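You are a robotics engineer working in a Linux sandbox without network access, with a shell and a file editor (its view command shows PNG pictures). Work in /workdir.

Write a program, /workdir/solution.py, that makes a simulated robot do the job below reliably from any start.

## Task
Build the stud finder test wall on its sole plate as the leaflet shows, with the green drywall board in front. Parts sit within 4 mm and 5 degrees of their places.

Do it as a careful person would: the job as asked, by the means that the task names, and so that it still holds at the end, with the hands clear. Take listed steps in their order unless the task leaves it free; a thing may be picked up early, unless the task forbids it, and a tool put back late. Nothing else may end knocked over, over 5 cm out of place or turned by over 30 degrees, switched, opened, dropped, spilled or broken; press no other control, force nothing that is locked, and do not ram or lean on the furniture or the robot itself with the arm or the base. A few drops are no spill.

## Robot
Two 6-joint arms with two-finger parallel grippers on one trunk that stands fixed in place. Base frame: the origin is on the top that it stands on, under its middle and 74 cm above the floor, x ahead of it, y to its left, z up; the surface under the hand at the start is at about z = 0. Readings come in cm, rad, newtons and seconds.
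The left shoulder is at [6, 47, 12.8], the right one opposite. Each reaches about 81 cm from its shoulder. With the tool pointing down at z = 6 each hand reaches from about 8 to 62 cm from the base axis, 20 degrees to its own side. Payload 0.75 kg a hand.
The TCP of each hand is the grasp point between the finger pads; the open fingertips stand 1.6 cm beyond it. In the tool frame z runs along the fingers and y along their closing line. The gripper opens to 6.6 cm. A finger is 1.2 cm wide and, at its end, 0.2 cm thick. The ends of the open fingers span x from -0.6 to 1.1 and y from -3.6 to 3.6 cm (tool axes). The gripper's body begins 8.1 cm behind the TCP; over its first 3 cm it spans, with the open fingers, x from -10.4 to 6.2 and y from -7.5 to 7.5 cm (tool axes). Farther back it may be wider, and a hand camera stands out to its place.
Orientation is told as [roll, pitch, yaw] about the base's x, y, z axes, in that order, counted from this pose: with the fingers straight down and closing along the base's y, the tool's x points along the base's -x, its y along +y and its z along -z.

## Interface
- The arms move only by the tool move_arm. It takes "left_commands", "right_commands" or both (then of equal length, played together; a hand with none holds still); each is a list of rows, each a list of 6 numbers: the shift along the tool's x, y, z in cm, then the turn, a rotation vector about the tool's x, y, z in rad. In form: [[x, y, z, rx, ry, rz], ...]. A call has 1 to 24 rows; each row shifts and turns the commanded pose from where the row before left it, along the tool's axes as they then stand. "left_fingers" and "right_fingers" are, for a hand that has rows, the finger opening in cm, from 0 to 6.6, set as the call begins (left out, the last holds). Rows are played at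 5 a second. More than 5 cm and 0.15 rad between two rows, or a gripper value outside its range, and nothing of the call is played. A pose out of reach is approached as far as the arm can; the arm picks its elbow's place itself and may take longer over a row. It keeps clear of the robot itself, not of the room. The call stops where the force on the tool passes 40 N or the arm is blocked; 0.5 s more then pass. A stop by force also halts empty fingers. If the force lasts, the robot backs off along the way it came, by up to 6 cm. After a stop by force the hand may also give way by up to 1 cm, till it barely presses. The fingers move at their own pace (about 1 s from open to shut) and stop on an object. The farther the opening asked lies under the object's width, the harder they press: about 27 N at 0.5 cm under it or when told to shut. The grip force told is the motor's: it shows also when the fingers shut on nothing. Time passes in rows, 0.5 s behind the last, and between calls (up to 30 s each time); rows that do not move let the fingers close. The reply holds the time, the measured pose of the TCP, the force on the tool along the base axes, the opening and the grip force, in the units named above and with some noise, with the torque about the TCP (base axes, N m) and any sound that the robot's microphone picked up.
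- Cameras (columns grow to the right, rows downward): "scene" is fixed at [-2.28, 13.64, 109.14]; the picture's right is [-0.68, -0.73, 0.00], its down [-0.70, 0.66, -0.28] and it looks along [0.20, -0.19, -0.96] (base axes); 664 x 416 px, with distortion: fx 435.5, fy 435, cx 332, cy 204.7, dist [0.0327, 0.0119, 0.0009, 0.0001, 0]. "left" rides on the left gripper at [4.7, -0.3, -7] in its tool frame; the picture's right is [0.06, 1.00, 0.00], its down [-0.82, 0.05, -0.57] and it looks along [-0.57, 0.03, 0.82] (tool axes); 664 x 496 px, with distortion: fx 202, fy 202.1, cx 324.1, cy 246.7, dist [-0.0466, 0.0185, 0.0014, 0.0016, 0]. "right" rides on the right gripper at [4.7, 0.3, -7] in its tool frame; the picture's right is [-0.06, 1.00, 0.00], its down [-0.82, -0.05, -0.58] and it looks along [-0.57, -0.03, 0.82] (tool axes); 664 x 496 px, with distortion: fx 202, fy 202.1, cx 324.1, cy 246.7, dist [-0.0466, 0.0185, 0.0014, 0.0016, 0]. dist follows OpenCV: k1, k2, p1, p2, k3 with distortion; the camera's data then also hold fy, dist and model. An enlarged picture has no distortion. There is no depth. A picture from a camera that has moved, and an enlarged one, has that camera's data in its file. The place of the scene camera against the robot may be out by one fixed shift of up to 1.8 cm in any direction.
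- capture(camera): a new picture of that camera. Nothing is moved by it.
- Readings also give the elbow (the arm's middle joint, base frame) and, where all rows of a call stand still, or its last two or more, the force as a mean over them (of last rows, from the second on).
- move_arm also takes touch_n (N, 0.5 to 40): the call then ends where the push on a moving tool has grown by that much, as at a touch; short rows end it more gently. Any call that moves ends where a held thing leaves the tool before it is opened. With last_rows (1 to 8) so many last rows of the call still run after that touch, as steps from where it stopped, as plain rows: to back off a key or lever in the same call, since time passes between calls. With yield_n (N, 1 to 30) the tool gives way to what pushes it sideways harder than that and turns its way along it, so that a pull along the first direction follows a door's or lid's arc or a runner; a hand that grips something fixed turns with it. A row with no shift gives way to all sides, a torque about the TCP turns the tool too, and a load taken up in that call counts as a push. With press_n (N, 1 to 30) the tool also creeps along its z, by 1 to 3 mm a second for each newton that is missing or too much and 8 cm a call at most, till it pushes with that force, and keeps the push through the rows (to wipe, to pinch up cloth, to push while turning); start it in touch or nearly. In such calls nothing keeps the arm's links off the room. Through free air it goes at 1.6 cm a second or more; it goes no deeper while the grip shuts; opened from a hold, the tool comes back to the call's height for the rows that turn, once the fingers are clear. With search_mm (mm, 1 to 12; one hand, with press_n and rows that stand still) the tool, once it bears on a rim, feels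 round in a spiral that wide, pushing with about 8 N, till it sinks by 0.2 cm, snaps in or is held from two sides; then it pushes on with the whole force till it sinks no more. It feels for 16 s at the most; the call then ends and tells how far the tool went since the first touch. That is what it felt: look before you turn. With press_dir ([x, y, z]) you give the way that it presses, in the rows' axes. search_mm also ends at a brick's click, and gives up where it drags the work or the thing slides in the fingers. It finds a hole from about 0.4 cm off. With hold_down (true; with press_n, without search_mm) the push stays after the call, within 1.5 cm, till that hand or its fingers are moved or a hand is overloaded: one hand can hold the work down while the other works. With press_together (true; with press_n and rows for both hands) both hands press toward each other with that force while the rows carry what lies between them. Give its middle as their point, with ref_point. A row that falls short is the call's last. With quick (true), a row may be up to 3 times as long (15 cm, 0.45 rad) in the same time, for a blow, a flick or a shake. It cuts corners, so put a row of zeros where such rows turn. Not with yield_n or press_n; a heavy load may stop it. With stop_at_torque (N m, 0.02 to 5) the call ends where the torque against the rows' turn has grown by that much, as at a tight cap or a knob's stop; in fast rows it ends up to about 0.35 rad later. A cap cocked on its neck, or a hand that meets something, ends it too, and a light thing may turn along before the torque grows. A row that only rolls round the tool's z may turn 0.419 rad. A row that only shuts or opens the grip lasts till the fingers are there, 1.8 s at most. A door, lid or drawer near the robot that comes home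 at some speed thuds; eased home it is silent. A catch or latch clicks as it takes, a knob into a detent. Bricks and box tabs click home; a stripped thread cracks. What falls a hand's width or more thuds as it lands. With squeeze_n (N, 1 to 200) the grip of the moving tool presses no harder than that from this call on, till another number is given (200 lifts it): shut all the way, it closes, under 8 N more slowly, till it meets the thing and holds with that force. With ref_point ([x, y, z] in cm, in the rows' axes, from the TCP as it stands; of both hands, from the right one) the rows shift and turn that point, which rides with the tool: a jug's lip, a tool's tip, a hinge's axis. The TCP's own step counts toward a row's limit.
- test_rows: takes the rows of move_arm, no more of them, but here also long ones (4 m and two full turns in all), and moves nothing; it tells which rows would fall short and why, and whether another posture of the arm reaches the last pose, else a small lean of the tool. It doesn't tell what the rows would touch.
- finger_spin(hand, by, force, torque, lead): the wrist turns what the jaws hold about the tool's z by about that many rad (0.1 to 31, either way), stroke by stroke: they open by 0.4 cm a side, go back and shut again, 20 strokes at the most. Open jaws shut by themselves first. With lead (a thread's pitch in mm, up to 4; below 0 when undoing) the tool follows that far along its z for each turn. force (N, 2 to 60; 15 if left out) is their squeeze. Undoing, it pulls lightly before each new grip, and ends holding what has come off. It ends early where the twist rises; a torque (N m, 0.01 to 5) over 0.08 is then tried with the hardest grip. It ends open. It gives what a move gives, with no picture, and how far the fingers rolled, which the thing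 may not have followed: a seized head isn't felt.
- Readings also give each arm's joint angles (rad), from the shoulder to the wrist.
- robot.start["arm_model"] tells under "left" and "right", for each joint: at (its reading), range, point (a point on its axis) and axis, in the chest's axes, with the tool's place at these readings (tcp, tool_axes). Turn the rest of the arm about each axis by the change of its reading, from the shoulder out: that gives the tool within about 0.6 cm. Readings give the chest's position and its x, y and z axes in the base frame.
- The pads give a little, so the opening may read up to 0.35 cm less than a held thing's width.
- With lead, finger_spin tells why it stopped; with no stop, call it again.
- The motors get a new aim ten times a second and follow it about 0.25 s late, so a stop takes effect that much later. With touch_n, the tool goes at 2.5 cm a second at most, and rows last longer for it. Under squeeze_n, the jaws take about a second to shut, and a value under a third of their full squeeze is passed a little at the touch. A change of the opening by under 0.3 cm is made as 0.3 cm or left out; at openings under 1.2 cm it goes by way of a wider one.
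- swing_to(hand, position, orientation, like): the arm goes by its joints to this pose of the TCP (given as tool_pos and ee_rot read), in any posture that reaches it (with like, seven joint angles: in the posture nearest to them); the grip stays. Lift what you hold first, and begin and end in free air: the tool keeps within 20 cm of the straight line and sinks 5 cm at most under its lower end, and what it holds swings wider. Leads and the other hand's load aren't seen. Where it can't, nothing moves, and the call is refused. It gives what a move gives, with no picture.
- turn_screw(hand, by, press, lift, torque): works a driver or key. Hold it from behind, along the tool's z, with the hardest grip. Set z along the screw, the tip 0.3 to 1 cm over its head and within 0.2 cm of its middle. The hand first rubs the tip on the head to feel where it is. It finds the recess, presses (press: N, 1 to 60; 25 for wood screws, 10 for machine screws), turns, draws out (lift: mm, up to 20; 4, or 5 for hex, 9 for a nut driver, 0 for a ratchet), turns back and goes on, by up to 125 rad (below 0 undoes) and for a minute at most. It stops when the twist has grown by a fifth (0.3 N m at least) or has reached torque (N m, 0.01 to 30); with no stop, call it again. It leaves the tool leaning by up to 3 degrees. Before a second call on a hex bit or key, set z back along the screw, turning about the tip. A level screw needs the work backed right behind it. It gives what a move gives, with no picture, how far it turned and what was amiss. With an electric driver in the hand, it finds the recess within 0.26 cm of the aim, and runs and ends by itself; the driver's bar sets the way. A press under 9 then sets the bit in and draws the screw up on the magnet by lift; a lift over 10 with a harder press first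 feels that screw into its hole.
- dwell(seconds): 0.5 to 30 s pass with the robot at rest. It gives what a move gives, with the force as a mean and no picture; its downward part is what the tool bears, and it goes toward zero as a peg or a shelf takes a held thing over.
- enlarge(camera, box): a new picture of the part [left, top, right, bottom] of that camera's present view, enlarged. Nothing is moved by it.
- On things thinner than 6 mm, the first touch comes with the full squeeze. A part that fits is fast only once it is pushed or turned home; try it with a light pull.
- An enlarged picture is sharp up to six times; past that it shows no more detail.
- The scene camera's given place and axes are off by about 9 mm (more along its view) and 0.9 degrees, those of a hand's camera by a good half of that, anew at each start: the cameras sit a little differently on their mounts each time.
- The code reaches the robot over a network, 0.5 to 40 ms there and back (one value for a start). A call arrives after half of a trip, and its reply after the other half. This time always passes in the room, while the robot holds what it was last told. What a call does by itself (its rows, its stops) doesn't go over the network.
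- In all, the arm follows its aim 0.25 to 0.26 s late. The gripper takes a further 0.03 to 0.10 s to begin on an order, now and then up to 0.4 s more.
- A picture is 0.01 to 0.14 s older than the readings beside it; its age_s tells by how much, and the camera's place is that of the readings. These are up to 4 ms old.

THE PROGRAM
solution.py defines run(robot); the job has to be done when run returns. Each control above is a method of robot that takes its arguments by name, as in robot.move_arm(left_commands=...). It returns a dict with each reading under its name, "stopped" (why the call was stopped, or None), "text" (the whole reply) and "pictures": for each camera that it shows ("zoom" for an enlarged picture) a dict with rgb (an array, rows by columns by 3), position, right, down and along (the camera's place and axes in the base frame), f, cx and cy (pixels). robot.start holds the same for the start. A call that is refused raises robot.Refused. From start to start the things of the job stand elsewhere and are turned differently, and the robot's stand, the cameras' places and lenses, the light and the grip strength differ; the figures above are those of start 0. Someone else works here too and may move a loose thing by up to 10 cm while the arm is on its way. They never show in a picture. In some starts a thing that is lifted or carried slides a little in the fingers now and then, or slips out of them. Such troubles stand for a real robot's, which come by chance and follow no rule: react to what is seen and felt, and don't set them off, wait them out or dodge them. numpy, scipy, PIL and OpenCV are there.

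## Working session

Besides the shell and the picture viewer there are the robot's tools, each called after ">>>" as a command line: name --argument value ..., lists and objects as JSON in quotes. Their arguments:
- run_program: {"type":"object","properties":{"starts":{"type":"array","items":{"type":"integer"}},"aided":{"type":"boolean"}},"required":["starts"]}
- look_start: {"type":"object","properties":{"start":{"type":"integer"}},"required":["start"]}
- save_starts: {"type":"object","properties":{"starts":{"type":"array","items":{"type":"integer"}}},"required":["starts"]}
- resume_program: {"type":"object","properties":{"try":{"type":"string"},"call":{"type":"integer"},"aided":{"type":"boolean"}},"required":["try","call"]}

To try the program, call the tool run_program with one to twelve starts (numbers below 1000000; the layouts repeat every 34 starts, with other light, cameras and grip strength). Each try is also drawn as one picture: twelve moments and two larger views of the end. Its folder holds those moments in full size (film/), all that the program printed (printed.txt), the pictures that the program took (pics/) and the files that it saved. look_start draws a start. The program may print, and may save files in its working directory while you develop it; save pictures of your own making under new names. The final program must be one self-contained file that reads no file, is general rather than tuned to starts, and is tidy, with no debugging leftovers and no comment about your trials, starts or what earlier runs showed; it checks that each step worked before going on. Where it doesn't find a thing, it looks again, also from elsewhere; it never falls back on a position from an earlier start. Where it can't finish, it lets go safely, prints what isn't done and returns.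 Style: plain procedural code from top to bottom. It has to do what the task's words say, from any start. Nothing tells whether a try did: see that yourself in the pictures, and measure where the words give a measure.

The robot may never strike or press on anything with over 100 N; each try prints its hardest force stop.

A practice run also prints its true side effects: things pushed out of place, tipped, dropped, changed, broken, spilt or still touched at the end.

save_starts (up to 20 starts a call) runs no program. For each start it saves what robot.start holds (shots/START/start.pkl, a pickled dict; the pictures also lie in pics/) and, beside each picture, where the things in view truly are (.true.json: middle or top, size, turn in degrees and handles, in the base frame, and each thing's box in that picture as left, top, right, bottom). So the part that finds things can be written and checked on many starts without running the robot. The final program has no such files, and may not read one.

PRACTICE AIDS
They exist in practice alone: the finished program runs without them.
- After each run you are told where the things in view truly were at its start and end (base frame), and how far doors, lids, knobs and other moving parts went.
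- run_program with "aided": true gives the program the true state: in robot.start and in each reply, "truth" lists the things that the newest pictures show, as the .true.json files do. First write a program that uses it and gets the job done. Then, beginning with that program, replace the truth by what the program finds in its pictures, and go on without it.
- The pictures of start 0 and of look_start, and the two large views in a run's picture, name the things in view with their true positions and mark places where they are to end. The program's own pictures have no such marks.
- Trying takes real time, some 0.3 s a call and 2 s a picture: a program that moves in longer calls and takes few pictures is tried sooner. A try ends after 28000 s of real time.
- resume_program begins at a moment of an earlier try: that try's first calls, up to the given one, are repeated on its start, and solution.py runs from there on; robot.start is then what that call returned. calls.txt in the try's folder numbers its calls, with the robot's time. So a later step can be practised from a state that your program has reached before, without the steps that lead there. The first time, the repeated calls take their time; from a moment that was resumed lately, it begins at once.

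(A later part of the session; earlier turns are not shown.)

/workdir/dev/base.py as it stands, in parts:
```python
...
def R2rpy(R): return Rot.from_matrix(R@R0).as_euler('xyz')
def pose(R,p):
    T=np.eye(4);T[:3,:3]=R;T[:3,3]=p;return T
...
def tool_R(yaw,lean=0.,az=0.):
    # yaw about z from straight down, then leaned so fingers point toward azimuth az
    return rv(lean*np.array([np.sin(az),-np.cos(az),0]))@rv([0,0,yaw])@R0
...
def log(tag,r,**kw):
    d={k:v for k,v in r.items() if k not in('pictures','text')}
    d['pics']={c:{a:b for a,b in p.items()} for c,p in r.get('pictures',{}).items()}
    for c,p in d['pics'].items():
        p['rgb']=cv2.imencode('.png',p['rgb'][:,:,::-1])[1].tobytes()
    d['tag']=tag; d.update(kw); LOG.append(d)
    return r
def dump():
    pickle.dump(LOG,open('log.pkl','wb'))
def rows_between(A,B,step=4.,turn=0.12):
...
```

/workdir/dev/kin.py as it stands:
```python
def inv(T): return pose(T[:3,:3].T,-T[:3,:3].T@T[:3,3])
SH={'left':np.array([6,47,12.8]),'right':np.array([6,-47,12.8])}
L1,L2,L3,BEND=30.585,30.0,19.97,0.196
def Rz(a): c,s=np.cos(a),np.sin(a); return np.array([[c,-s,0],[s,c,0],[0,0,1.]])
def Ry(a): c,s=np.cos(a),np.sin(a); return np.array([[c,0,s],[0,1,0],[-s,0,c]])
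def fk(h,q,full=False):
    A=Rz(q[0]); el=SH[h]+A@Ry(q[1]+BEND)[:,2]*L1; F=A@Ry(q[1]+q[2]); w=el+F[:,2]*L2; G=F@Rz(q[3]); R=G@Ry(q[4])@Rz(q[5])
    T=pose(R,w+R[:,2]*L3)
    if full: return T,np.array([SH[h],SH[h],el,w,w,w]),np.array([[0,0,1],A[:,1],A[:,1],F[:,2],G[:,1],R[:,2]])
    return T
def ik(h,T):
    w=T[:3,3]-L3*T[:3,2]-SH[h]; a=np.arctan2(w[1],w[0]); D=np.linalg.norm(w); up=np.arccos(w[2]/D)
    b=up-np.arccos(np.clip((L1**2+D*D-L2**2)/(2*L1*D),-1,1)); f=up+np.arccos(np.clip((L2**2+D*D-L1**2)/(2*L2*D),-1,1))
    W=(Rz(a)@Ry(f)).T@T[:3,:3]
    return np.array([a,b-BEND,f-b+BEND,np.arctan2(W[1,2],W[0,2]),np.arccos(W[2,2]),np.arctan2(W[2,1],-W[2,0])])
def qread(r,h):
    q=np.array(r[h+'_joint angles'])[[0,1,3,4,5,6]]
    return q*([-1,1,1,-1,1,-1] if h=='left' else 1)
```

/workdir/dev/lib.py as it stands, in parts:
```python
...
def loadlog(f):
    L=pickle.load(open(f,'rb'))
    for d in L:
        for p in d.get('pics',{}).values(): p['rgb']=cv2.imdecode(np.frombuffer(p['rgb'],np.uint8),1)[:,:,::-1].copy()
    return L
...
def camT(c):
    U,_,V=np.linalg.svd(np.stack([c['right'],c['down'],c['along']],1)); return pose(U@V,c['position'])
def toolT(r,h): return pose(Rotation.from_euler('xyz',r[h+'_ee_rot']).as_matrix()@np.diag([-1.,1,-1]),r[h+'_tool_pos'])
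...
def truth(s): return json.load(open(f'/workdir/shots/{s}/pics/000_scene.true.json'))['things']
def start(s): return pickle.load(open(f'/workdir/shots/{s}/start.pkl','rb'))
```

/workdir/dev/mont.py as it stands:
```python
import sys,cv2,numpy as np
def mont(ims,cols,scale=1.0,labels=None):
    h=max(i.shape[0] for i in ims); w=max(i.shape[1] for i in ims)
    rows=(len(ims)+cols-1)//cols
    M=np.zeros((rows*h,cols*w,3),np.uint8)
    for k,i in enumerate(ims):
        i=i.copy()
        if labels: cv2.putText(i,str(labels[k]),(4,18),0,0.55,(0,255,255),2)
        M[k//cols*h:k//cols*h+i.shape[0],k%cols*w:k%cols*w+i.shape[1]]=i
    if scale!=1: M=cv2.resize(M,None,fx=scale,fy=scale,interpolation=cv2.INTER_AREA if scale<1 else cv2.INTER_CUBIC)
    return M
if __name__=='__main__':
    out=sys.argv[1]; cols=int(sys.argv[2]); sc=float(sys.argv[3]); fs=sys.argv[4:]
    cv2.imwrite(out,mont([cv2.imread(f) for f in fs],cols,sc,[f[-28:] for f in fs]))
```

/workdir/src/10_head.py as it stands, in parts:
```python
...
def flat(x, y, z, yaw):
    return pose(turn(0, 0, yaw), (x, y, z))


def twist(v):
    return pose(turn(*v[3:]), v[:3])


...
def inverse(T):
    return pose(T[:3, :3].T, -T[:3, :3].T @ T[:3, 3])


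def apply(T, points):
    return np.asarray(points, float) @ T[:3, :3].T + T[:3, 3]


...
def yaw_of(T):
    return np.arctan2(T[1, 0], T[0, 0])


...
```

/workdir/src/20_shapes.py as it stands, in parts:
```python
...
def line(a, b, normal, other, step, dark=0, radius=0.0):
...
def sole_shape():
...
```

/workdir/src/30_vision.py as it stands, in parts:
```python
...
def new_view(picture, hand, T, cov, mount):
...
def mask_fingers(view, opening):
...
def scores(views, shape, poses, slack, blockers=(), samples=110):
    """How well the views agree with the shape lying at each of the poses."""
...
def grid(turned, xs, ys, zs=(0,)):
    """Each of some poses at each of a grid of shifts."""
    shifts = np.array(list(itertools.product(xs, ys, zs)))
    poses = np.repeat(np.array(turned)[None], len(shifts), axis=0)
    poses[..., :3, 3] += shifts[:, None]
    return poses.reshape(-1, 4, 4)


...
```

View /tmp/m1.png

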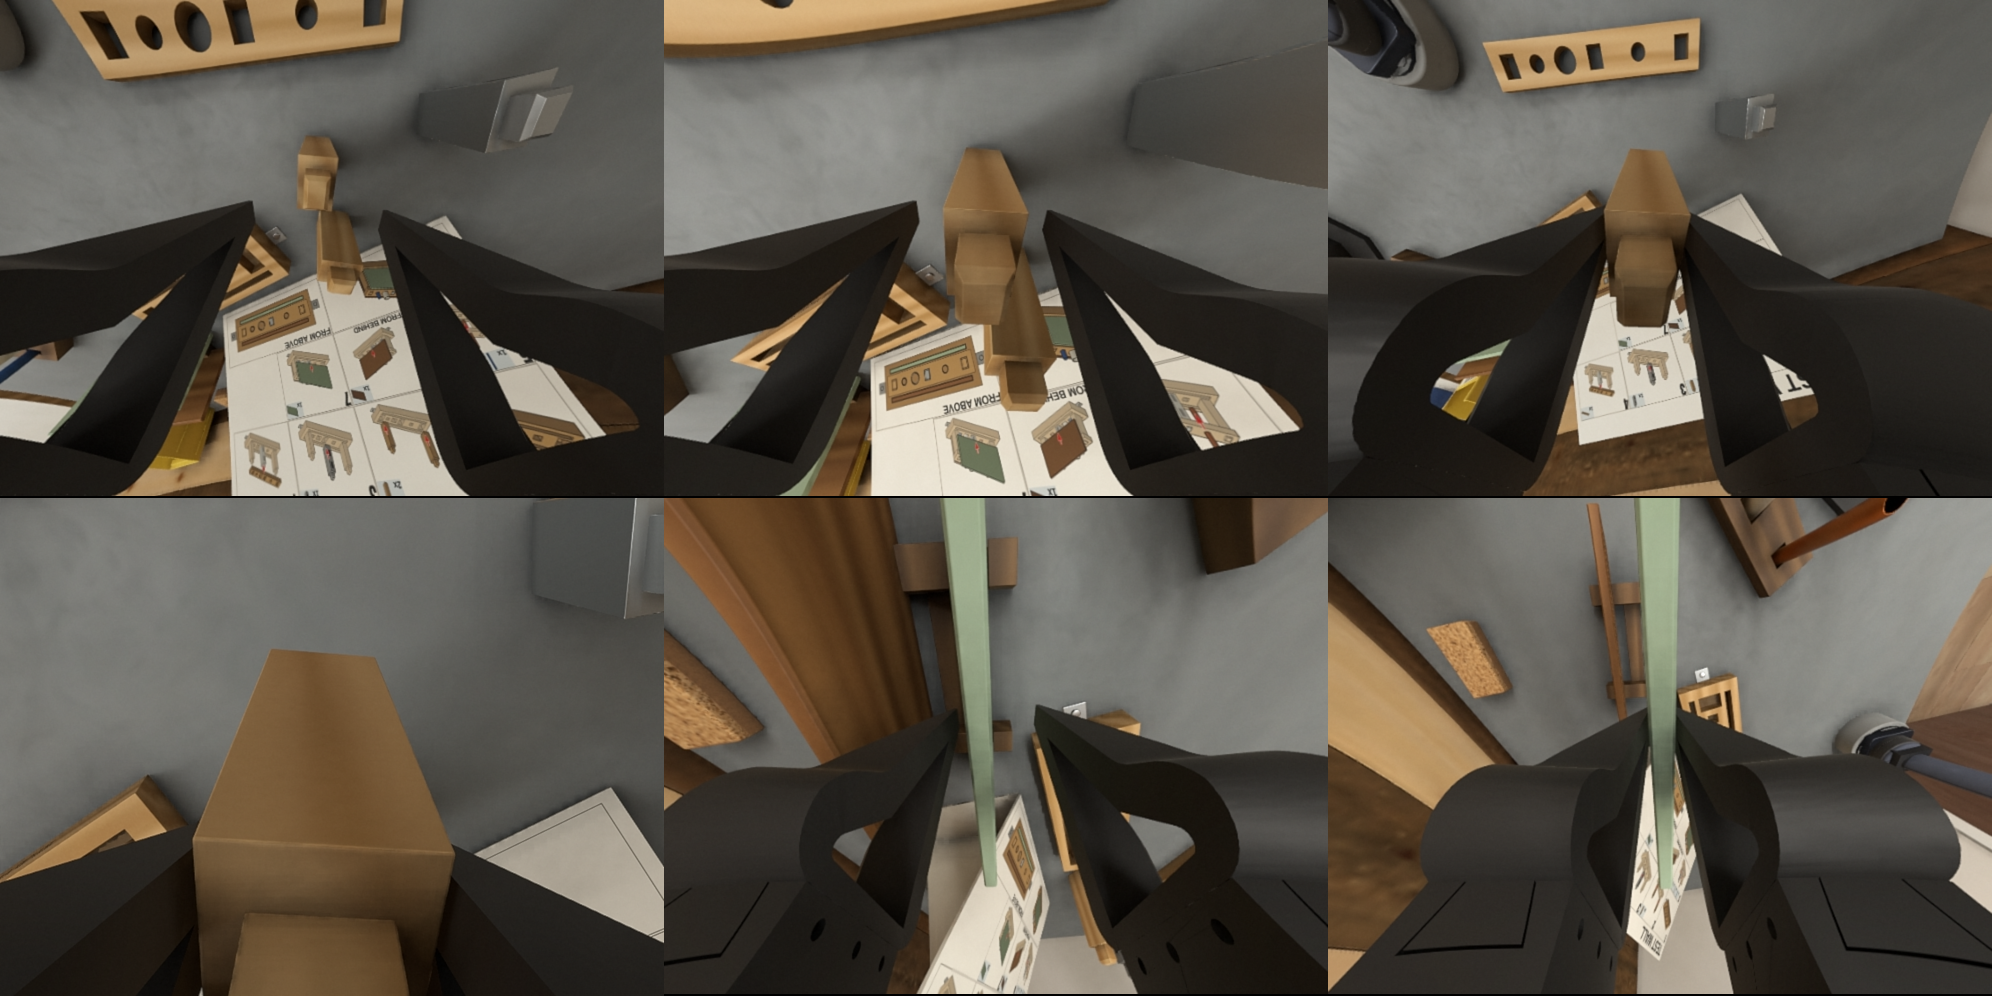

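```bash
cd /workdir/dev && python - <<'E'
from lib import *
T=twist([0.40,0,-0.07,0,np.radians(-.65),0])
for k,p in dict(tip=(0.55,0,1.6), heel=(-0.55,0.03,1.6), outer=(0.54,0.19,1.6), knee=(1.74,1.93,-3.91), inner=(-1.83,0.19,-4.0)).items(): print(k,apply(T,p))
print(json.dumps({k:(v if k!='pictures' else list(v)) for k,v in start(0).items() if k not in('text',)},default=str)[:1200])
E
cat > s1.py <<'E'
from lib import *
sh=sole_shape(); out={}
for s in range(34):
    st=start(s); t0=time.time(); res=[]
    for c in ('left','right','scene'):
        p=st['pictures'][c]
        sg=[1,1,1,.05,.05,.05] if c!='scene' else [.6,.6,.6,.012,.012,.012]
        v=new_view(p,c,toolT(st,c) if c!='scene' else camT(p),np.diag(np.square(sg)),inverse(toolT(st,c))@camT(p) if c!='scene' else np.eye(4))
        if c!='scene': mask_fingers(v,6.6)
        P=grid([flat(0,0,0,a*DEG) for a in range(-130,-49,5)],np.arange(15,45,.8),np.arange(-30,35,.8))
        sc=scores([v],sh,P,3,samples=60); T0=v['T']; best=None
        for i in np.argsort(-sc)[:4]:
            v['T']=T0; t=dict(shape=sh,T=P[i].copy()); fit([v],{'s':t},{'s':[3,3,1e-3,1e-4,1e-4,.1]},(8,5,3,2))
            if best is None or t['matched']>best['matched']: best=t
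        res.append((best['matched'],best['seen'],c,best['T']))
    print(s,' | '.join('%s %3d/%3d %5.1f %5.1f %4.0f'%(c[0],m,n,T[0,3],T[1,3],yaw_of(T)/DEG) for m,n,c,T in res),'%.1fs'%(time.time()-t0),flush=True)
    out[s]=res
pickle.dump(out,open('/tmp/soles.pkl','wb'))
E
python s1.py
```

```text
tip [0.93 0.   1.54]
heel [-0.17  0.03  1.52]
outer [0.92 0.19 1.54]
knee [ 2.18  1.93 -3.96]
inner [-1.38  0.19 -4.09]
{"stopped": null, "clock": 0.0, "left_tool_pos": [28.68, 1.57, 21.68], "left_ee_rot": [0.019, 0.011, -0.009], "left_wrist_force": [0.4, -0.1, 1.0], "left_ft_torque": [0.03, 0.02, 0.02], "left_opening": 6.6, "left_grip_force": 0.0, "left_joint angles": [1.107, 0.62, 0.0, 0.684, 0.002, 1.861, 1.098], "left_elbow": [15.99, 27.09, 33.79], "right_tool_pos": [38.37, -36.57, 22.01], "right_ee_rot": [-0.005, 0.017, 0.002], "right_wrist_force": [-0.2, 0.7, -0.1], "right_ft_torque": [-0.01, 0.0, 0.01], "right_opening": 6.6, "right_grip_force": 0.1, "right_joint angles": [0.311, -0.051, 0.0, 1.658, 0.0, 1.553, 0.309], "right_elbow": [10.2, -45.7, 43.09], "chest position": [-0.01, -0.01, 12.81], "chest axes": [[1.0, -0.0002, 0.0], [0.0002, 1.0, 0.0], [0.0, 0.0, 1.0]], "pictures": ["scene", "right", "left"], "arm_model": {"left": {"at": [1.10741, 0.62029, 0.0, 0.68399, 0.00122, 1.86017, 1.09816], "range": [[-3.05433, 3.05433], [-1.81514, 1.22173], [0.0, 0.0], [0.03491, 3.10669], [-3.05433, 3.05433], [-1.8326, 2.19911], [-3.05433, 3.05433]], "point": [[6.0, 47.0, -4.8], [6.0, 47.0, 0.0], [6.0, 47.0, 0.0], [15.96, 27.07, 20.95], [24.59, 9.81, 26.22], [28.9, 1.18, 28.85], [28.78, 1.39, 18.38]], "a
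0 l 316/347  30.2  -4.6  -90 | r  72/ 72  31.9  -1.4  -92 | s 346/356  33.4  -4.1  -89 3.7s
1 l 353/353  31.5  -2.6  -88 | r 235/235  30.4  -3.2  -89 | s 338/356  30.0  -5.7  -90 3.4s
2 l 356/356  30.2  -3.7  -90 | r 313/313  29.9  -3.3  -87 | s 334/356  32.8  -1.9  -89 3.8s
3 l 356/356  31.6  -2.8  -87 | r 320/320  30.4  -2.6  -89 | s 356/356  30.8  -5.0  -90 3.5s
4 l   8/ 15  28.6   2.9  -92 | r 241/241  32.5  -7.3  -92 | s 356/356  31.3  -8.2  -90 2.7s
5 l 238/238  25.6   2.5  -91 | r 354/354  25.7   1.6  -88 | s 356/356  26.5   1.1  -90 3.9s
6 l 354/355  30.4  -2.9  -91 | r 103/103  29.3  -3.2  -87 | s 356/356  30.0  -1.9  -89 3.0s
7 l 356/356  29.9  17.0  -91 | r 330/339  30.9  18.6  -91 | s 350/356  32.9  18.1  -90 2.9s
8 l 356/356  30.5  -3.9  -92 | r 356/356  32.1  -3.6  -90 | s 350/356  31.5  -4.7  -91 3.0s
9 l 356/356  29.6  -5.0  -96 | r 268/268  31.4  -3.0  -90 | s 159/356  33.2 -12.9  -90 3.0s
10 l 328/346  31.7  -1.7  -88 | r 356/356  30.2  -2.6  -89 | s 350/356  33.6  -4.1  -90 3.5s
11 l  31/ 76  43.7  -7.4  -76 | r 341/341  30.8 -13.0  -90 | s 356/356  30.9 -15.1  -90 2.8s
12 l 356/356  31.4  16.2  -87 | r 309/309  31.1  17.3  -88 | s 356/356  30.6  19.1  -89 3.2s
13 l 356/356  31.9  -1.9  -94 | r 356/356  31.8  -3.2  -91 | s 282/356  32.8  -4.7  -90 3.3s
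14 l 182/183  20.8   2.1  -94 | r  92/ 92  21.4   1.0  -92 | s 356/356  20.5   4.5  -90 3.7s
15 l 356/356  25.6  -9.1  -89 | r  57/ 68  24.6 -10.0  -91 | s 318/356  29.4  -8.2  -91 3.9s
16 l 263/263  25.8   2.0  -89 | r 356/356  26.7   2.5  -90 | s 355/356  27.4  -0.3  -91 3.2s
17 l 356/356  32.1   2.0  -87 | r   5/ 15  44.3   7.7  -85 | s 356/356  30.5   1.7  -90 2.8s
18 l 355/356  30.0 -13.8  -91 | r 356/356  30.0 -14.5  -87 | s 277/356  32.0 -15.2  -90 4.2s
19 l 348/356  30.8  -2.9  -90 | r 207/207  29.5  -3.0  -88 | s 356/356  33.9  -2.1  -89 3.9s
20 l 346/346  30.9  -3.3  -90 | r 356/356  32.1  -2.7  -93 | s 354/356  31.3  -5.1  -89 3.2s
21 l 356/356  31.4  -4.4  -85 | r 341/341  30.2  -2.5  -90 | s 356/356  30.8  -1.9  -90 2.9s
22 l 356/356  31.1  -3.6  -87 | r 331/331  29.9  -2.3  -88 | s 356/356  32.0  -3.5  -89 3.2s
23 l  42/128  21.4  -0.1  -83 | r 270/270  21.9   2.9  -91 | s 318/356  24.3   0.7  -90 4.6s
24 l  21/ 49  23.1  11.8 -100 | r 339/339  25.7  -8.1  -90 | s 356/356  28.6  -5.7  -89 3.8s
25 l 355/356  31.6   6.1  -88 | r 303/303  30.3   7.6  -90 | s 179/356  30.9  -6.0  -90 3.4s
26 l 268/270  20.0  -3.9  -90 | r  94/134  20.5  -5.3  -89 | s 349/356  20.2  -4.3  -90 3.0s
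27 l  19/ 32  21.3  31.5  -74 | r 356/356  29.9  -8.4  -86 | s 356/356  32.2  -5.4  -91 3.7s
28 l 253/253  25.4   2.2  -93 | r  76/ 76  26.1   3.0  -91 | s 355/356  26.8   1.8  -90 3.2s
29 l 356/356  30.4  -3.5  -91 | r  42/ 80  29.4  -2.4  -91 | s 356/356  29.4  -1.7  -90 3.7s
30 l 356/356  30.7  -3.0  -89 | r 247/247  29.8  -3.4  -88 | s 356/356  32.1  -3.9  -90 3.3s
31 l 356/356  31.0  -4.0  -87 | r  11/ 32  33.3  25.3 -100 | s 354/356  32.7  -2.3  -90 3.5s
32 l 356/356  31.1  -3.4  -89 | r 348/348  30.9  -2.2  -90 | s 352/356  31.3  -3.0  -90 4.5s
33 l   5/  8  26.3   2.0 -121 | r 317/322  30.0 -12.9  -88 | s 356/356  33.1 -11.4  -89 2.7s
```

```bash
cd /workdir/dev && python - <<'E'
from lib import *
out=pickle.load(open('/tmp/soles.pkl','rb')); S={}
for s in range(34):
    g=[T[:2,3] for m,n,c,T in out[s] if m>.93*n and m>150]; so=np.mean(g,0); S[s]=so
    t=truth(s); f=lambda n:' '.join('(%3.0f,%3.0f%s)'%(*x['centre'][:2],'' if 'stud' in n or 'pipe' in n and 'block' not in n else ',%4.0f'%x['yaw']) for x in t if x['name']==n)
    print('%2d sole(%2.0f,%3.0f)'%(s,*so),'P',f('pine stud'),'S',f('steel stud'),'T',f('top plate'),'K',f('pipe block'),'B',f('board stand'),'L',f('test wall leaflet'))
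pickle.dump(S,open('/workdir/dev/soles.pkl','wb'))
E
```

```text
 0 sole(33, -4) P ( 21, 17) ( 43, 10) S ( 37, 33) T ( 11, 22, 105) K ( 16,-28, -51) B ( 47,-35,-104) L ( 58,  7, -89)
 1 sole(31, -4) P ( 36, 29) ( 42,  9) S ( 42, 35) T ( 15, 25,   7) K ( 13,-25,-121) B ( 48,-33, -89) L ( 59,  6, -86)
 2 sole(31, -3) P ( 43, 14) ( 20, 12) S ( 40, 22) T ( 28, 34,-178) K ( 18,-20,-102) B ( 44,-35, -68) L ( 61,  2, -93)
 3 sole(31, -3) P ( 31, 29) ( 33, 18) S ( 31, 36) T ( 18, 25, -62) K ( 18,-28, -68) B ( 36,-38,-102) L ( 49,  6, -83)
 4 sole(32, -8) P ( 25, 18) ( 33, 15) S ( 28, 30) T ( 13, 18,-116) K ( 22,-42, -64) B ( 42,-32,-106) L ( 50,  8, -92)
 5 sole(26,  2) P ( 19, 31) ( 36, 21) S ( 28, 44) T (  2, 24,   0) K ( 14,-26,-110) B ( 33,-28,-102) L ( 54,  9, -76)
 6 sole(30, -2) P ( 39, 24) ( 42, 11) S ( 44, 30) T ( 20, 33,  70) K ( 12,-25,-119) B ( 44,-33, -56) L ( 59,  2, -82)
 7 sole(31, 18) P ( 21, 33) ( 33, 43) S ( 30, 57) T ( 21, 50, -77) K ( 17, -6, -74) B ( 33,-20, -92) L ( 54, 24, -87)
 8 sole(31, -4) P ( 24, 18) ( 36, 18) S ( 32, 37) T ( 11, 20, -82) K ( 16,-29, -59) B ( 39,-26,-124) L ( 56, 14, -72)
 9 sole(30, -4) P ( 31, 25) ( 25, 18) S ( 39, 37) T (  8, 22,  49) K ( 23,-36, -97) B ( 39,-35,-125) L ( 56, 10, -89)
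10 sole(32, -3) P ( 38, 30) ( 21, 10) S ( 30, 37) T ( 11, 22, -79) K ( 13,-22, -64) B ( 42,-35, -90) L ( 58,  2, -78)
11 sole(31,-14) P ( 42,  5) ( 34, 10) S ( 40, 13) T ( 20, 21, -74) K ( 27,-47, -87) B ( 41,-40, -83) L 
12 sole(31, 18) P ( 35, 51) ( 21, 30) S ( 43, 49) T ( 20, 52, -85) K ( 19,-17,-118) B ( 42,-10,-122) L ( 60, 32, -98)
13 sole(32, -3) P ( 24, 29) ( 34, 18) S ( 33, 34) T ( 12, 23, -63) K ( 17,-28, -65) B ( 43,-35,-113) L ( 52, 14, -96)
14 sole(21,  3) P ( 24, 31) ( 20, 22) S ( 22, 39) T ( -3, 27, -31) K (  5,-20, -84) B ( 29,-33, -85) L ( 45, 20, -69)
15 sole(26, -9) P ( 23, 25) ( 18, 17) S ( 36, 30) T (  3, 23, 128) K ( 13,-25, -80) B ( 39,-40,-117) L ( 55,  2,-103)
16 sole(27,  1) P ( 28, 34) ( 36, 13) S ( 34, 27) T (  6, 22, -55) K (  9,-18, -77) B ( 40,-32, -88) L ( 56, 19, -88)
17 sole(31,  2) P ( 33, 34) ( 25, 20) S ( 23, 41) T (  9, 29,-152) K ( 13,-25, -57) B ( 38,-25,-122) L ( 60,  4, -91)
18 sole(30,-14) P ( 34, 20) ( 41,  3) S ( 43, 27) T ( 18, 21,  59) K ( 26,-46,-122) B ( 45,-47, -83) L ( 55, -9, -90)
19 sole(31, -3) P ( 34, 29) ( 30, 19) S ( 40, 26) T ( 20, 27, -78) K ( 15,-24, -93) B ( 38,-39, -59) L ( 57,  2, -84)
20 sole(31, -4) P ( 39, 27) ( 25, 21) S ( 35, 33) T (  9, 20,  86) K ( 18,-21, -89) B ( 39,-32, -91) L ( 54, 16, -91)
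21 sole(31, -3) P ( 35, 15) ( 27, 16) S ( 34, 37) T ( 20, 25, -89) K ( 15,-23,-114) B ( 42,-34, -84) L ( 52, 14, -87)
22 sole(31, -3) P ( 27, 16) ( 41, 12) S ( 41, 25) T ( 14, 26,-121) K ( 26,-30,-113) B ( 44,-38, -86) L ( 56,  5, -92)
23 sole(22,  3) P ( 33, 20) ( 28, 29) S ( 15, 31) T (  2, 23,-118) K (  4,-21, -73) B ( 32,-26, -85) L ( 50, 16, -94)
24 sole(27, -7) P ( 29, 22) ( 28, 15) S ( 26, 32) T ( 12, 25,  66) K ( 20,-40, -72) B ( 42,-37, -98) L 
25 sole(31,  7) P ( 25, 29) ( 40, 25) S ( 46, 37) T ( 10, 26,-115) K ( 21,-25,-128) B ( 41,-23, -92) L ( 61,  6, -88)
26 sole(20, -4) P ( 16, 16) ( 23, 18) S ( 23, 34) T (  1, 21,-119) K ( 10,-25, -69) B ( 31,-34, -80) L ( 44,  5,-101)
27 sole(31, -7) P ( 35, 23) ( 20,  9) S ( 46, 29) T ( 24, 28, -75) K ( 14,-26, -81) B ( 44,-38, -83) L ( 55,  1, -72)
28 sole(26,  2) P ( 22, 21) ( 29, 26) S ( 28, 42) T ( 15, 23, -90) K (  9,-20, -69) B ( 34,-30,-105) L ( 49, 16, -73)
29 sole(30, -3) P ( 29, 16) ( 30, 26) S ( 33, 36) T ( 17, 24,-116) K ( 11,-25,-111) B ( 39,-32, -83) L ( 55, 11, -88)
30 sole(31, -3) P ( 27, 29) ( 32, 19) S ( 40, 32) T ( 13, 22, -61) K ( 27,-30,-113) B ( 49,-34,-121) L ( 55,  4, -96)
31 sole(32, -3) P ( 23, 26) ( 32, 21) S ( 41, 36) T ( 11, 26,-114) K ( 24,-29, -95) B ( 42,-32, -92) L ( 58,  9, -78)
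32 sole(31, -3) P ( 40, 23) ( 30, 23) S ( 29, 35) T ( 11, 21,  70) K ( 23,-31, -99) B ( 43,-34, -58) L ( 58, 10,-100)
33 sole(32,-12) P ( 20, 11) ( 39,  5) S ( 31, 23) T ( 11, 19,  98) K ( 28,-40, -73) B ( 46,-44, -83) L 
```

```bash
cd /workdir/dev && cat a4.py; python - <<'E'
from lib import *
exec(open('kin.py').read())
L=pickle.load(open('/workdir/runs/005_start4/log.pkl','rb'))
import collections
print(collections.Counter((d['tag'],d.get('h')) for d in L)); print([k for k in L[5]])
E
```

```text
from ef import *
LL=loadlog('/workdir/runs/005_start4/log.pkl'); s=LL[0]; L=[d for d in LL if d['tag']=='step']
h='left'; M=inv(toolT(s,h))@camT(s['pics'][h])@se3(np.r_[.27,-.27,.96,np.radians([-.58,-.1,-.2])])
So=flat(31.35,-8.27,np.radians(-89.52)); objs=[(So,sole_pts(D0))]
E=None
for d in L:
    c=d['pics'][h]; Tc=camT(c)
    if E is None: T,n=fitcam_multi(c,Tc,objs)
    else: T=Tc@E
    T,n=fitcam(c,T,objs,radii=(4,3,2,2),T0=Tc); E=inv(Tc)@T
    tr=T@inv(M); rd=toolT(d,h); cm=d['cmd']; tip=[0,0,11]
    if d is L[0]: c0,r0,t0=app(cm,tip),app(rd,tip),app(tr,tip)
    print(n,'cmd',10*(app(cm,tip)-c0),'read',np.round(10*(app(rd,tip)-r0),1),'true-read',np.round(10*(app(tr,tip)-t0-app(rd,tip)+r0),1),'dq',np.degrees(ik(h,rd)-ik(h,cm)))
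from mont import mont
F=[d for d in LL if d['tag']=='finger']
print([d[d['h']+'_opening'] for d in F])
cv2.imwrite('/tmp/m1.png',mont([F[i]['pics'][F[i]['h']]['rgb'][:,:,::-1] for i in(0,3,6,8,11,14)],3,1))
Counter({('step', 'left'): 63, ('finger', 'left'): 8, ('finger', 'right'): 8, ('start', None): 1})
['stopped', 'clock', 'left_tool_pos', 'left_ee_rot', 'left_wrist_force', 'left_ft_torque', 'left_opening', 'left_grip_force', 'left_joint angles', 'left_elbow', 'right_tool_pos', 'right_ee_rot', 'right_wrist_force', 'right_ft_torque', 'right_opening', 'right_grip_force', 'right_joint angles', 'right_elbow', "left joints allow a turn about the tool's z of", 'chest position', 'chest axes', 'pics', 'tag', 'cmd', 'h']
```

```bash
cd /workdir && cat dev/base.py dev/kin.py > solution.py && cat >> solution.py <<'E'
def run(robot):
    d=np.radians; out=[]
    h='right'; T=pose(tool_R(d(60),d(15),d(60)),[30,-8,24]); q0=ik(h,T)
    robot.swing_to(hand='left',position=[25,35,32],orientation=[0,0,0])
    robot.swing_to(hand=h,position=list(T[:3,3]),orientation=list(R2rpy(T[:3,:3]))); aim=[q0.copy()]
    def go(qs,tag):
        rows=[]
        for q in qs: rows+=rows_between(fk(h,aim[0]),fk(h,q)); aim[0]=q.copy()
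        r=robot.move_arm(**{h+'_commands':rows}); out.append((tag,r['clock'],aim[0].copy(),qread(r,h),ik(h,toolT(r,h)),r[h+'_wrist_force'])); return r
    for i in range(12): go([q0],'rest')
    q=q0.copy()
    for sgn,n in((1,16),(-1,32),(1,24)):
        for i in range(n): q=q+sgn*d(.15); go([q],'ramp')
    for i in range(10): go([q],'rest')
    rng=np.random.default_rng(0)
    for i in range(12):
        q=q0+d(rng.normal(size=6)*1.5); go([q,q,q],'jump')
        A=d(np.array([.8,1.2,.8,1.,.8,1.]))
        go([q+A*(-1)**k*(1-k/12) for k in range(13)],'dither')
    pickle.dump(out,open('log.pkl','wb'))
E
```

```text
(no output)
```

>>> run_program --starts '[4,0]'

```text
start 4: the program ran to its end; ended at 125 s after 120 calls; force stops 0; side effects: none; picture: runs/008_start4/film.png
truly, at the start (base frame, cm): pine stud middle [25.0, 17.9, 6.7], turned -127.0 degrees; steel stud middle [27.8, 30.5, 6.7], turned -112.0 degrees; pine stud middle [33.0, 15.3, 6.7], turned -43.0 degrees; top plate middle [13.1, 18.3, 0.9], turned -116.0 degrees; copper pipe middle [19.0, -35.8, 8.5], turned -64.0 degrees; white pipe middle [21.9, -41.7, 8.5], turned -63.0 degrees; blue conduit middle [24.7, -47.5, 8.5], turned -64.0 degrees; drywall board middle [38.7, -30.7, 7.3], turned -106.0 degrees; plywood board middle [44.4, -32.3, 7.3], turned -106.0 degrees; pipe block middle [21.9, -41.7, 1.5], turned -64.0 degrees; board stand middle [41.6, -31.5, 1.3], turned -106.0 degrees; sanding block middle [67.0, -38.0, 1.5], turned -98.0 degrees; parts bin middle [63.0, -64.0, 6.3], turned -86.0 degrees; test wall leaflet middle [49.8, 7.5, 13.3], turned -92.0 degrees
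truly, at the end (base frame, cm): pine stud middle [25.0, 17.9, 6.7], turned -127.0 degrees; steel stud middle [27.8, 30.5, 6.7], turned -112.0 degrees; pine stud middle [33.0, 15.3, 6.7], turned -43.0 degrees; top plate middle [13.1, 18.3, 0.9], turned -116.0 degrees; copper pipe middle [19.0, -35.8, 8.5], turned -64.0 degrees; white pipe middle [21.9, -41.7, 8.5], turned -63.0 degrees; blue conduit middle [24.7, -47.5, 8.5], turned -64.0 degrees; drywall board middle [38.7, -30.7, 7.3], turned -106.0 degrees; plywood board middle [44.4, -32.3, 7.3], turned -106.0 degrees; test wall leaflet middle [49.8, 7.5, 13.3], turned -92.0 degrees; board stand middle [41.6, -31.5, 1.3], turned -106.0 degrees; pipe block middle [21.9, -41.7, 1.5], turned -64.0 degrees

start 0: the program ran to its end; ended at 123 s after 120 calls; force stops 0; side effects: none; picture: runs/008_start0/film.png
truly, at the start (base frame, cm): pine stud middle [20.7, 16.9, 6.7], turned -128.0 degrees; steel stud middle [37.3, 32.7, 6.7], turned -95.0 degrees; pine stud middle [42.8, 10.5, 6.7], turned -111.0 degrees; top plate middle [11.1, 22.5, 0.9], turned 105.0 degrees; copper pipe middle [12.1, -23.0, 8.5], turned -51.0 degrees; white pipe middle [16.1, -28.1, 8.5], turned -51.0 degrees; blue conduit middle [20.2, -33.2, 8.5], turned -51.0 degrees; drywall board middle [43.9, -34.0, 7.3], turned -104.0 degrees; plywood board middle [49.7, -35.4, 7.3], turned -104.0 degrees; board stand middle [46.8, -34.7, 1.3], turned -104.0 degrees; pipe block middle [16.1, -28.1, 1.5], turned -51.0 degrees; test wall leaflet middle [58.1, 6.8, 13.3], turned -89.0 degrees; sanding block middle [67.0, -33.0, 1.5], turned -98.0 degrees; parts bin middle [63.0, -59.0, 6.3], turned -86.0 degrees
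truly, at the end (base frame, cm): pine stud middle [20.7, 16.9, 6.7], turned -128.0 degrees; steel stud middle [37.3, 32.7, 6.7], turned -95.0 degrees; pine stud middle [42.8, 10.5, 6.7], turned -111.0 degrees; top plate middle [11.1, 22.5, 0.9], turned 105.0 degrees; copper pipe middle [12.1, -23.0, 8.5], turned -51.0 degrees; white pipe middle [16.1, -28.1, 8.5], turned -51.0 degrees; blue conduit middle [20.2, -33.2, 8.5], turned -51.0 degrees; drywall board middle [43.9, -34.0, 7.3], turned -104.0 degrees; plywood board middle [49.7, -35.4, 7.3], turned -104.0 degrees; pipe block middle [16.1, -28.1, 1.5], turned -51.0 degrees; test wall leaflet middle [58.1, 6.8, 13.3], turned -89.0 degrees; board stand middle [46.8, -34.7, 1.3], turned -104.0 degrees
```

```bash
cd /workdir/dev && python -c "import matplotlib" ; cat > plot.py <<'E'
import numpy as np,cv2
COL=[(0,0,220),(0,150,0),(220,0,0),(0,140,220),(180,0,180),(150,150,0),(0,0,0)]
def plot(series,w=600,h=220,title='',dots=True):
    im=np.full((h,w,3),255,np.uint8); X=np.concatenate([np.asarray(s[0],float) for s in series]); Y=np.concatenate([np.asarray(s[1],float) for s in series])
    x0,x1,y0,y1=X.min(),X.max(),Y.min(),Y.max()+1e-9
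    f=lambda x,y:np.int32(np.c_[40+(np.asarray(x)-x0)/(x1-x0)*(w-50),h-15-(np.asarray(y)-y0)/(y1-y0)*(h-30)])
    st=10**np.floor(np.log10((y1-y0)/2)); st*=2 if (y1-y0)/st>10 else 1
    for y in np.arange(np.ceil(y0/st),np.floor(y1/st)+1)*st:
        p=f([x0,x1],[y,y]); cv2.line(im,tuple(map(int,p[0])),tuple(map(int,p[1])),(215,)*3); cv2.putText(im,'%g'%round(y,4),(2,int(p[0,1])+4),0,.35,(0,0,0))
    for s,c in zip(series,COL):
        p=f(*s[:2])
        if len(s)<3: cv2.polylines(im,[p],False,c,1,cv2.LINE_AA)
        if dots:
            for u in p: cv2.circle(im,tuple(map(int,u)),1,c,-1)
    cv2.putText(im,title+'  x %.3g..%.3g'%(x0,x1),(45,12),0,.4,(0,0,0)); return im
E
python - <<'E'
from lib import *
from plot import plot
ims=[]
O=[pickle.load(open(f'/workdir/runs/008_start{s}/log.pkl','rb')) for s in (4,0)]
for j in range(6):
    for o in O:
        t=[x[1] for x in o[:94]]; a=np.degrees([x[2][j]-o[0][2][j] for x in o[:94]]); q=np.degrees([x[3][j]-o[0][2][j] for x in o[:94]])
        ims.append(plot([(t,a),(t,q)],700,190,'joint %d'%j))
cv2.imwrite('/tmp/m1.png',mont(ims,2))
for o in O:
    for tag in('jump','dither'):
        e=np.degrees([x[3]-x[2] for x in o if x[0]==tag]); print(tag,e.mean(0),e.std(0))
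E
```

```text
jump [-0.05  1.03  0.62 -0.02  0.14 -0.  ] [0.22 0.51 0.54 0.18 0.2  0.3 ]
dither [0.05 1.09 0.56 0.   0.05 0.03] [0.04 0.13 0.14 0.07 0.11 0.1 ]
jump [-0.12  1.1   0.64  0.05  0.09 -0.01] [0.23 0.57 0.25 0.16 0.2  0.2 ]
dither [-0.01  1.1   0.65 -0.03  0.   -0.05] [0.07 0.16 0.18 0.16 0.19 0.15]Traceback (most recent call last):
  File "<string>", line 1, in <module>
    import matplotlib
ModuleNotFoundError: No module named 'matplotlib'
```

View /tmp/m1.png

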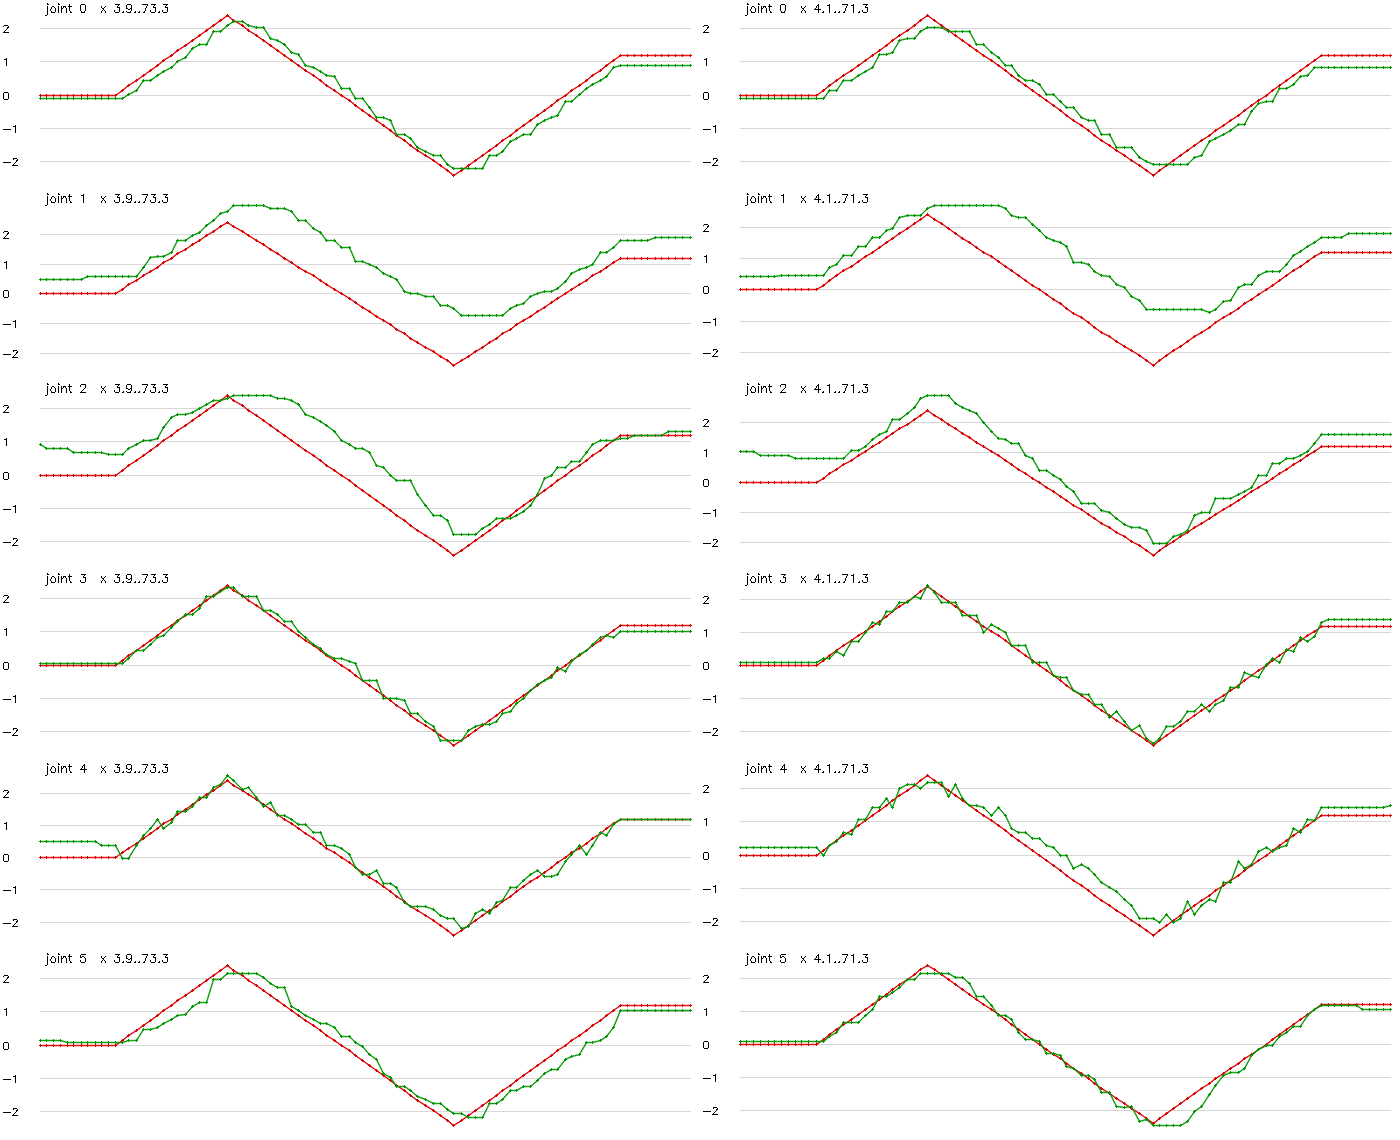

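```bash
cd /workdir/dev && python - <<'E'
from lib import *
L=loadlog('/workdir/runs/007_start4/log.pkl')
for i in (6,7,8):
    for c,p in L[i]['pics'].items(): print(c,{k:(np.shape(v) if k=='rgb' else v) for k,v in p.items()})
ims=[L[i]['pics'][c]['rgb'][:,:,::-1] for i,c in ((6,'right'),(15,'left'),(18,'left'))]
ims+=[start(s)['pictures']['scene']['rgb'][:,:,::-1] for s in (11,7,14)]
cv2.imwrite('/tmp/m1.png',mont(ims,3,.9))
E
```

```text
right {'position': array([ 21.87, -14.66,  20.31]), 'right': array([-1.  ,  0.05,  0.05]), 'down': array([0.06, 0.18, 0.98]), 'along': array([ 0.04,  0.98, -0.18]), 'f': 202.0, 'cx': 324.1, 'cy': 246.7, 'fy': 202.1, 'dist': array([-0.05,  0.02,  0.  ,  0.  ,  0.  ]), 'model': 'radial', 'age_s': 0.101, 'rgb': (496, 664, 3)}
zoom {'position': array([ 21.87, -14.66,  20.31]), 'right': array([-1.  ,  0.05,  0.05]), 'down': array([0.06, 0.18, 0.98]), 'along': array([ 0.04,  0.98, -0.18]), 'f': 828.3, 'cx': 303.8, 'cy': 152.3, 'age_s': 0.094, 'rgb': (498, 664, 3)}
zoom {'position': array([ 21.87, -14.66,  20.31]), 'right': array([-1.  ,  0.05,  0.05]), 'down': array([0.06, 0.18, 0.98]), 'along': array([ 0.04,  0.98, -0.18]), 'f': 814.1, 'cx': 284.2, 'cy': -162.7, 'age_s': 0.088, 'rgb': (498, 664, 3)}
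```

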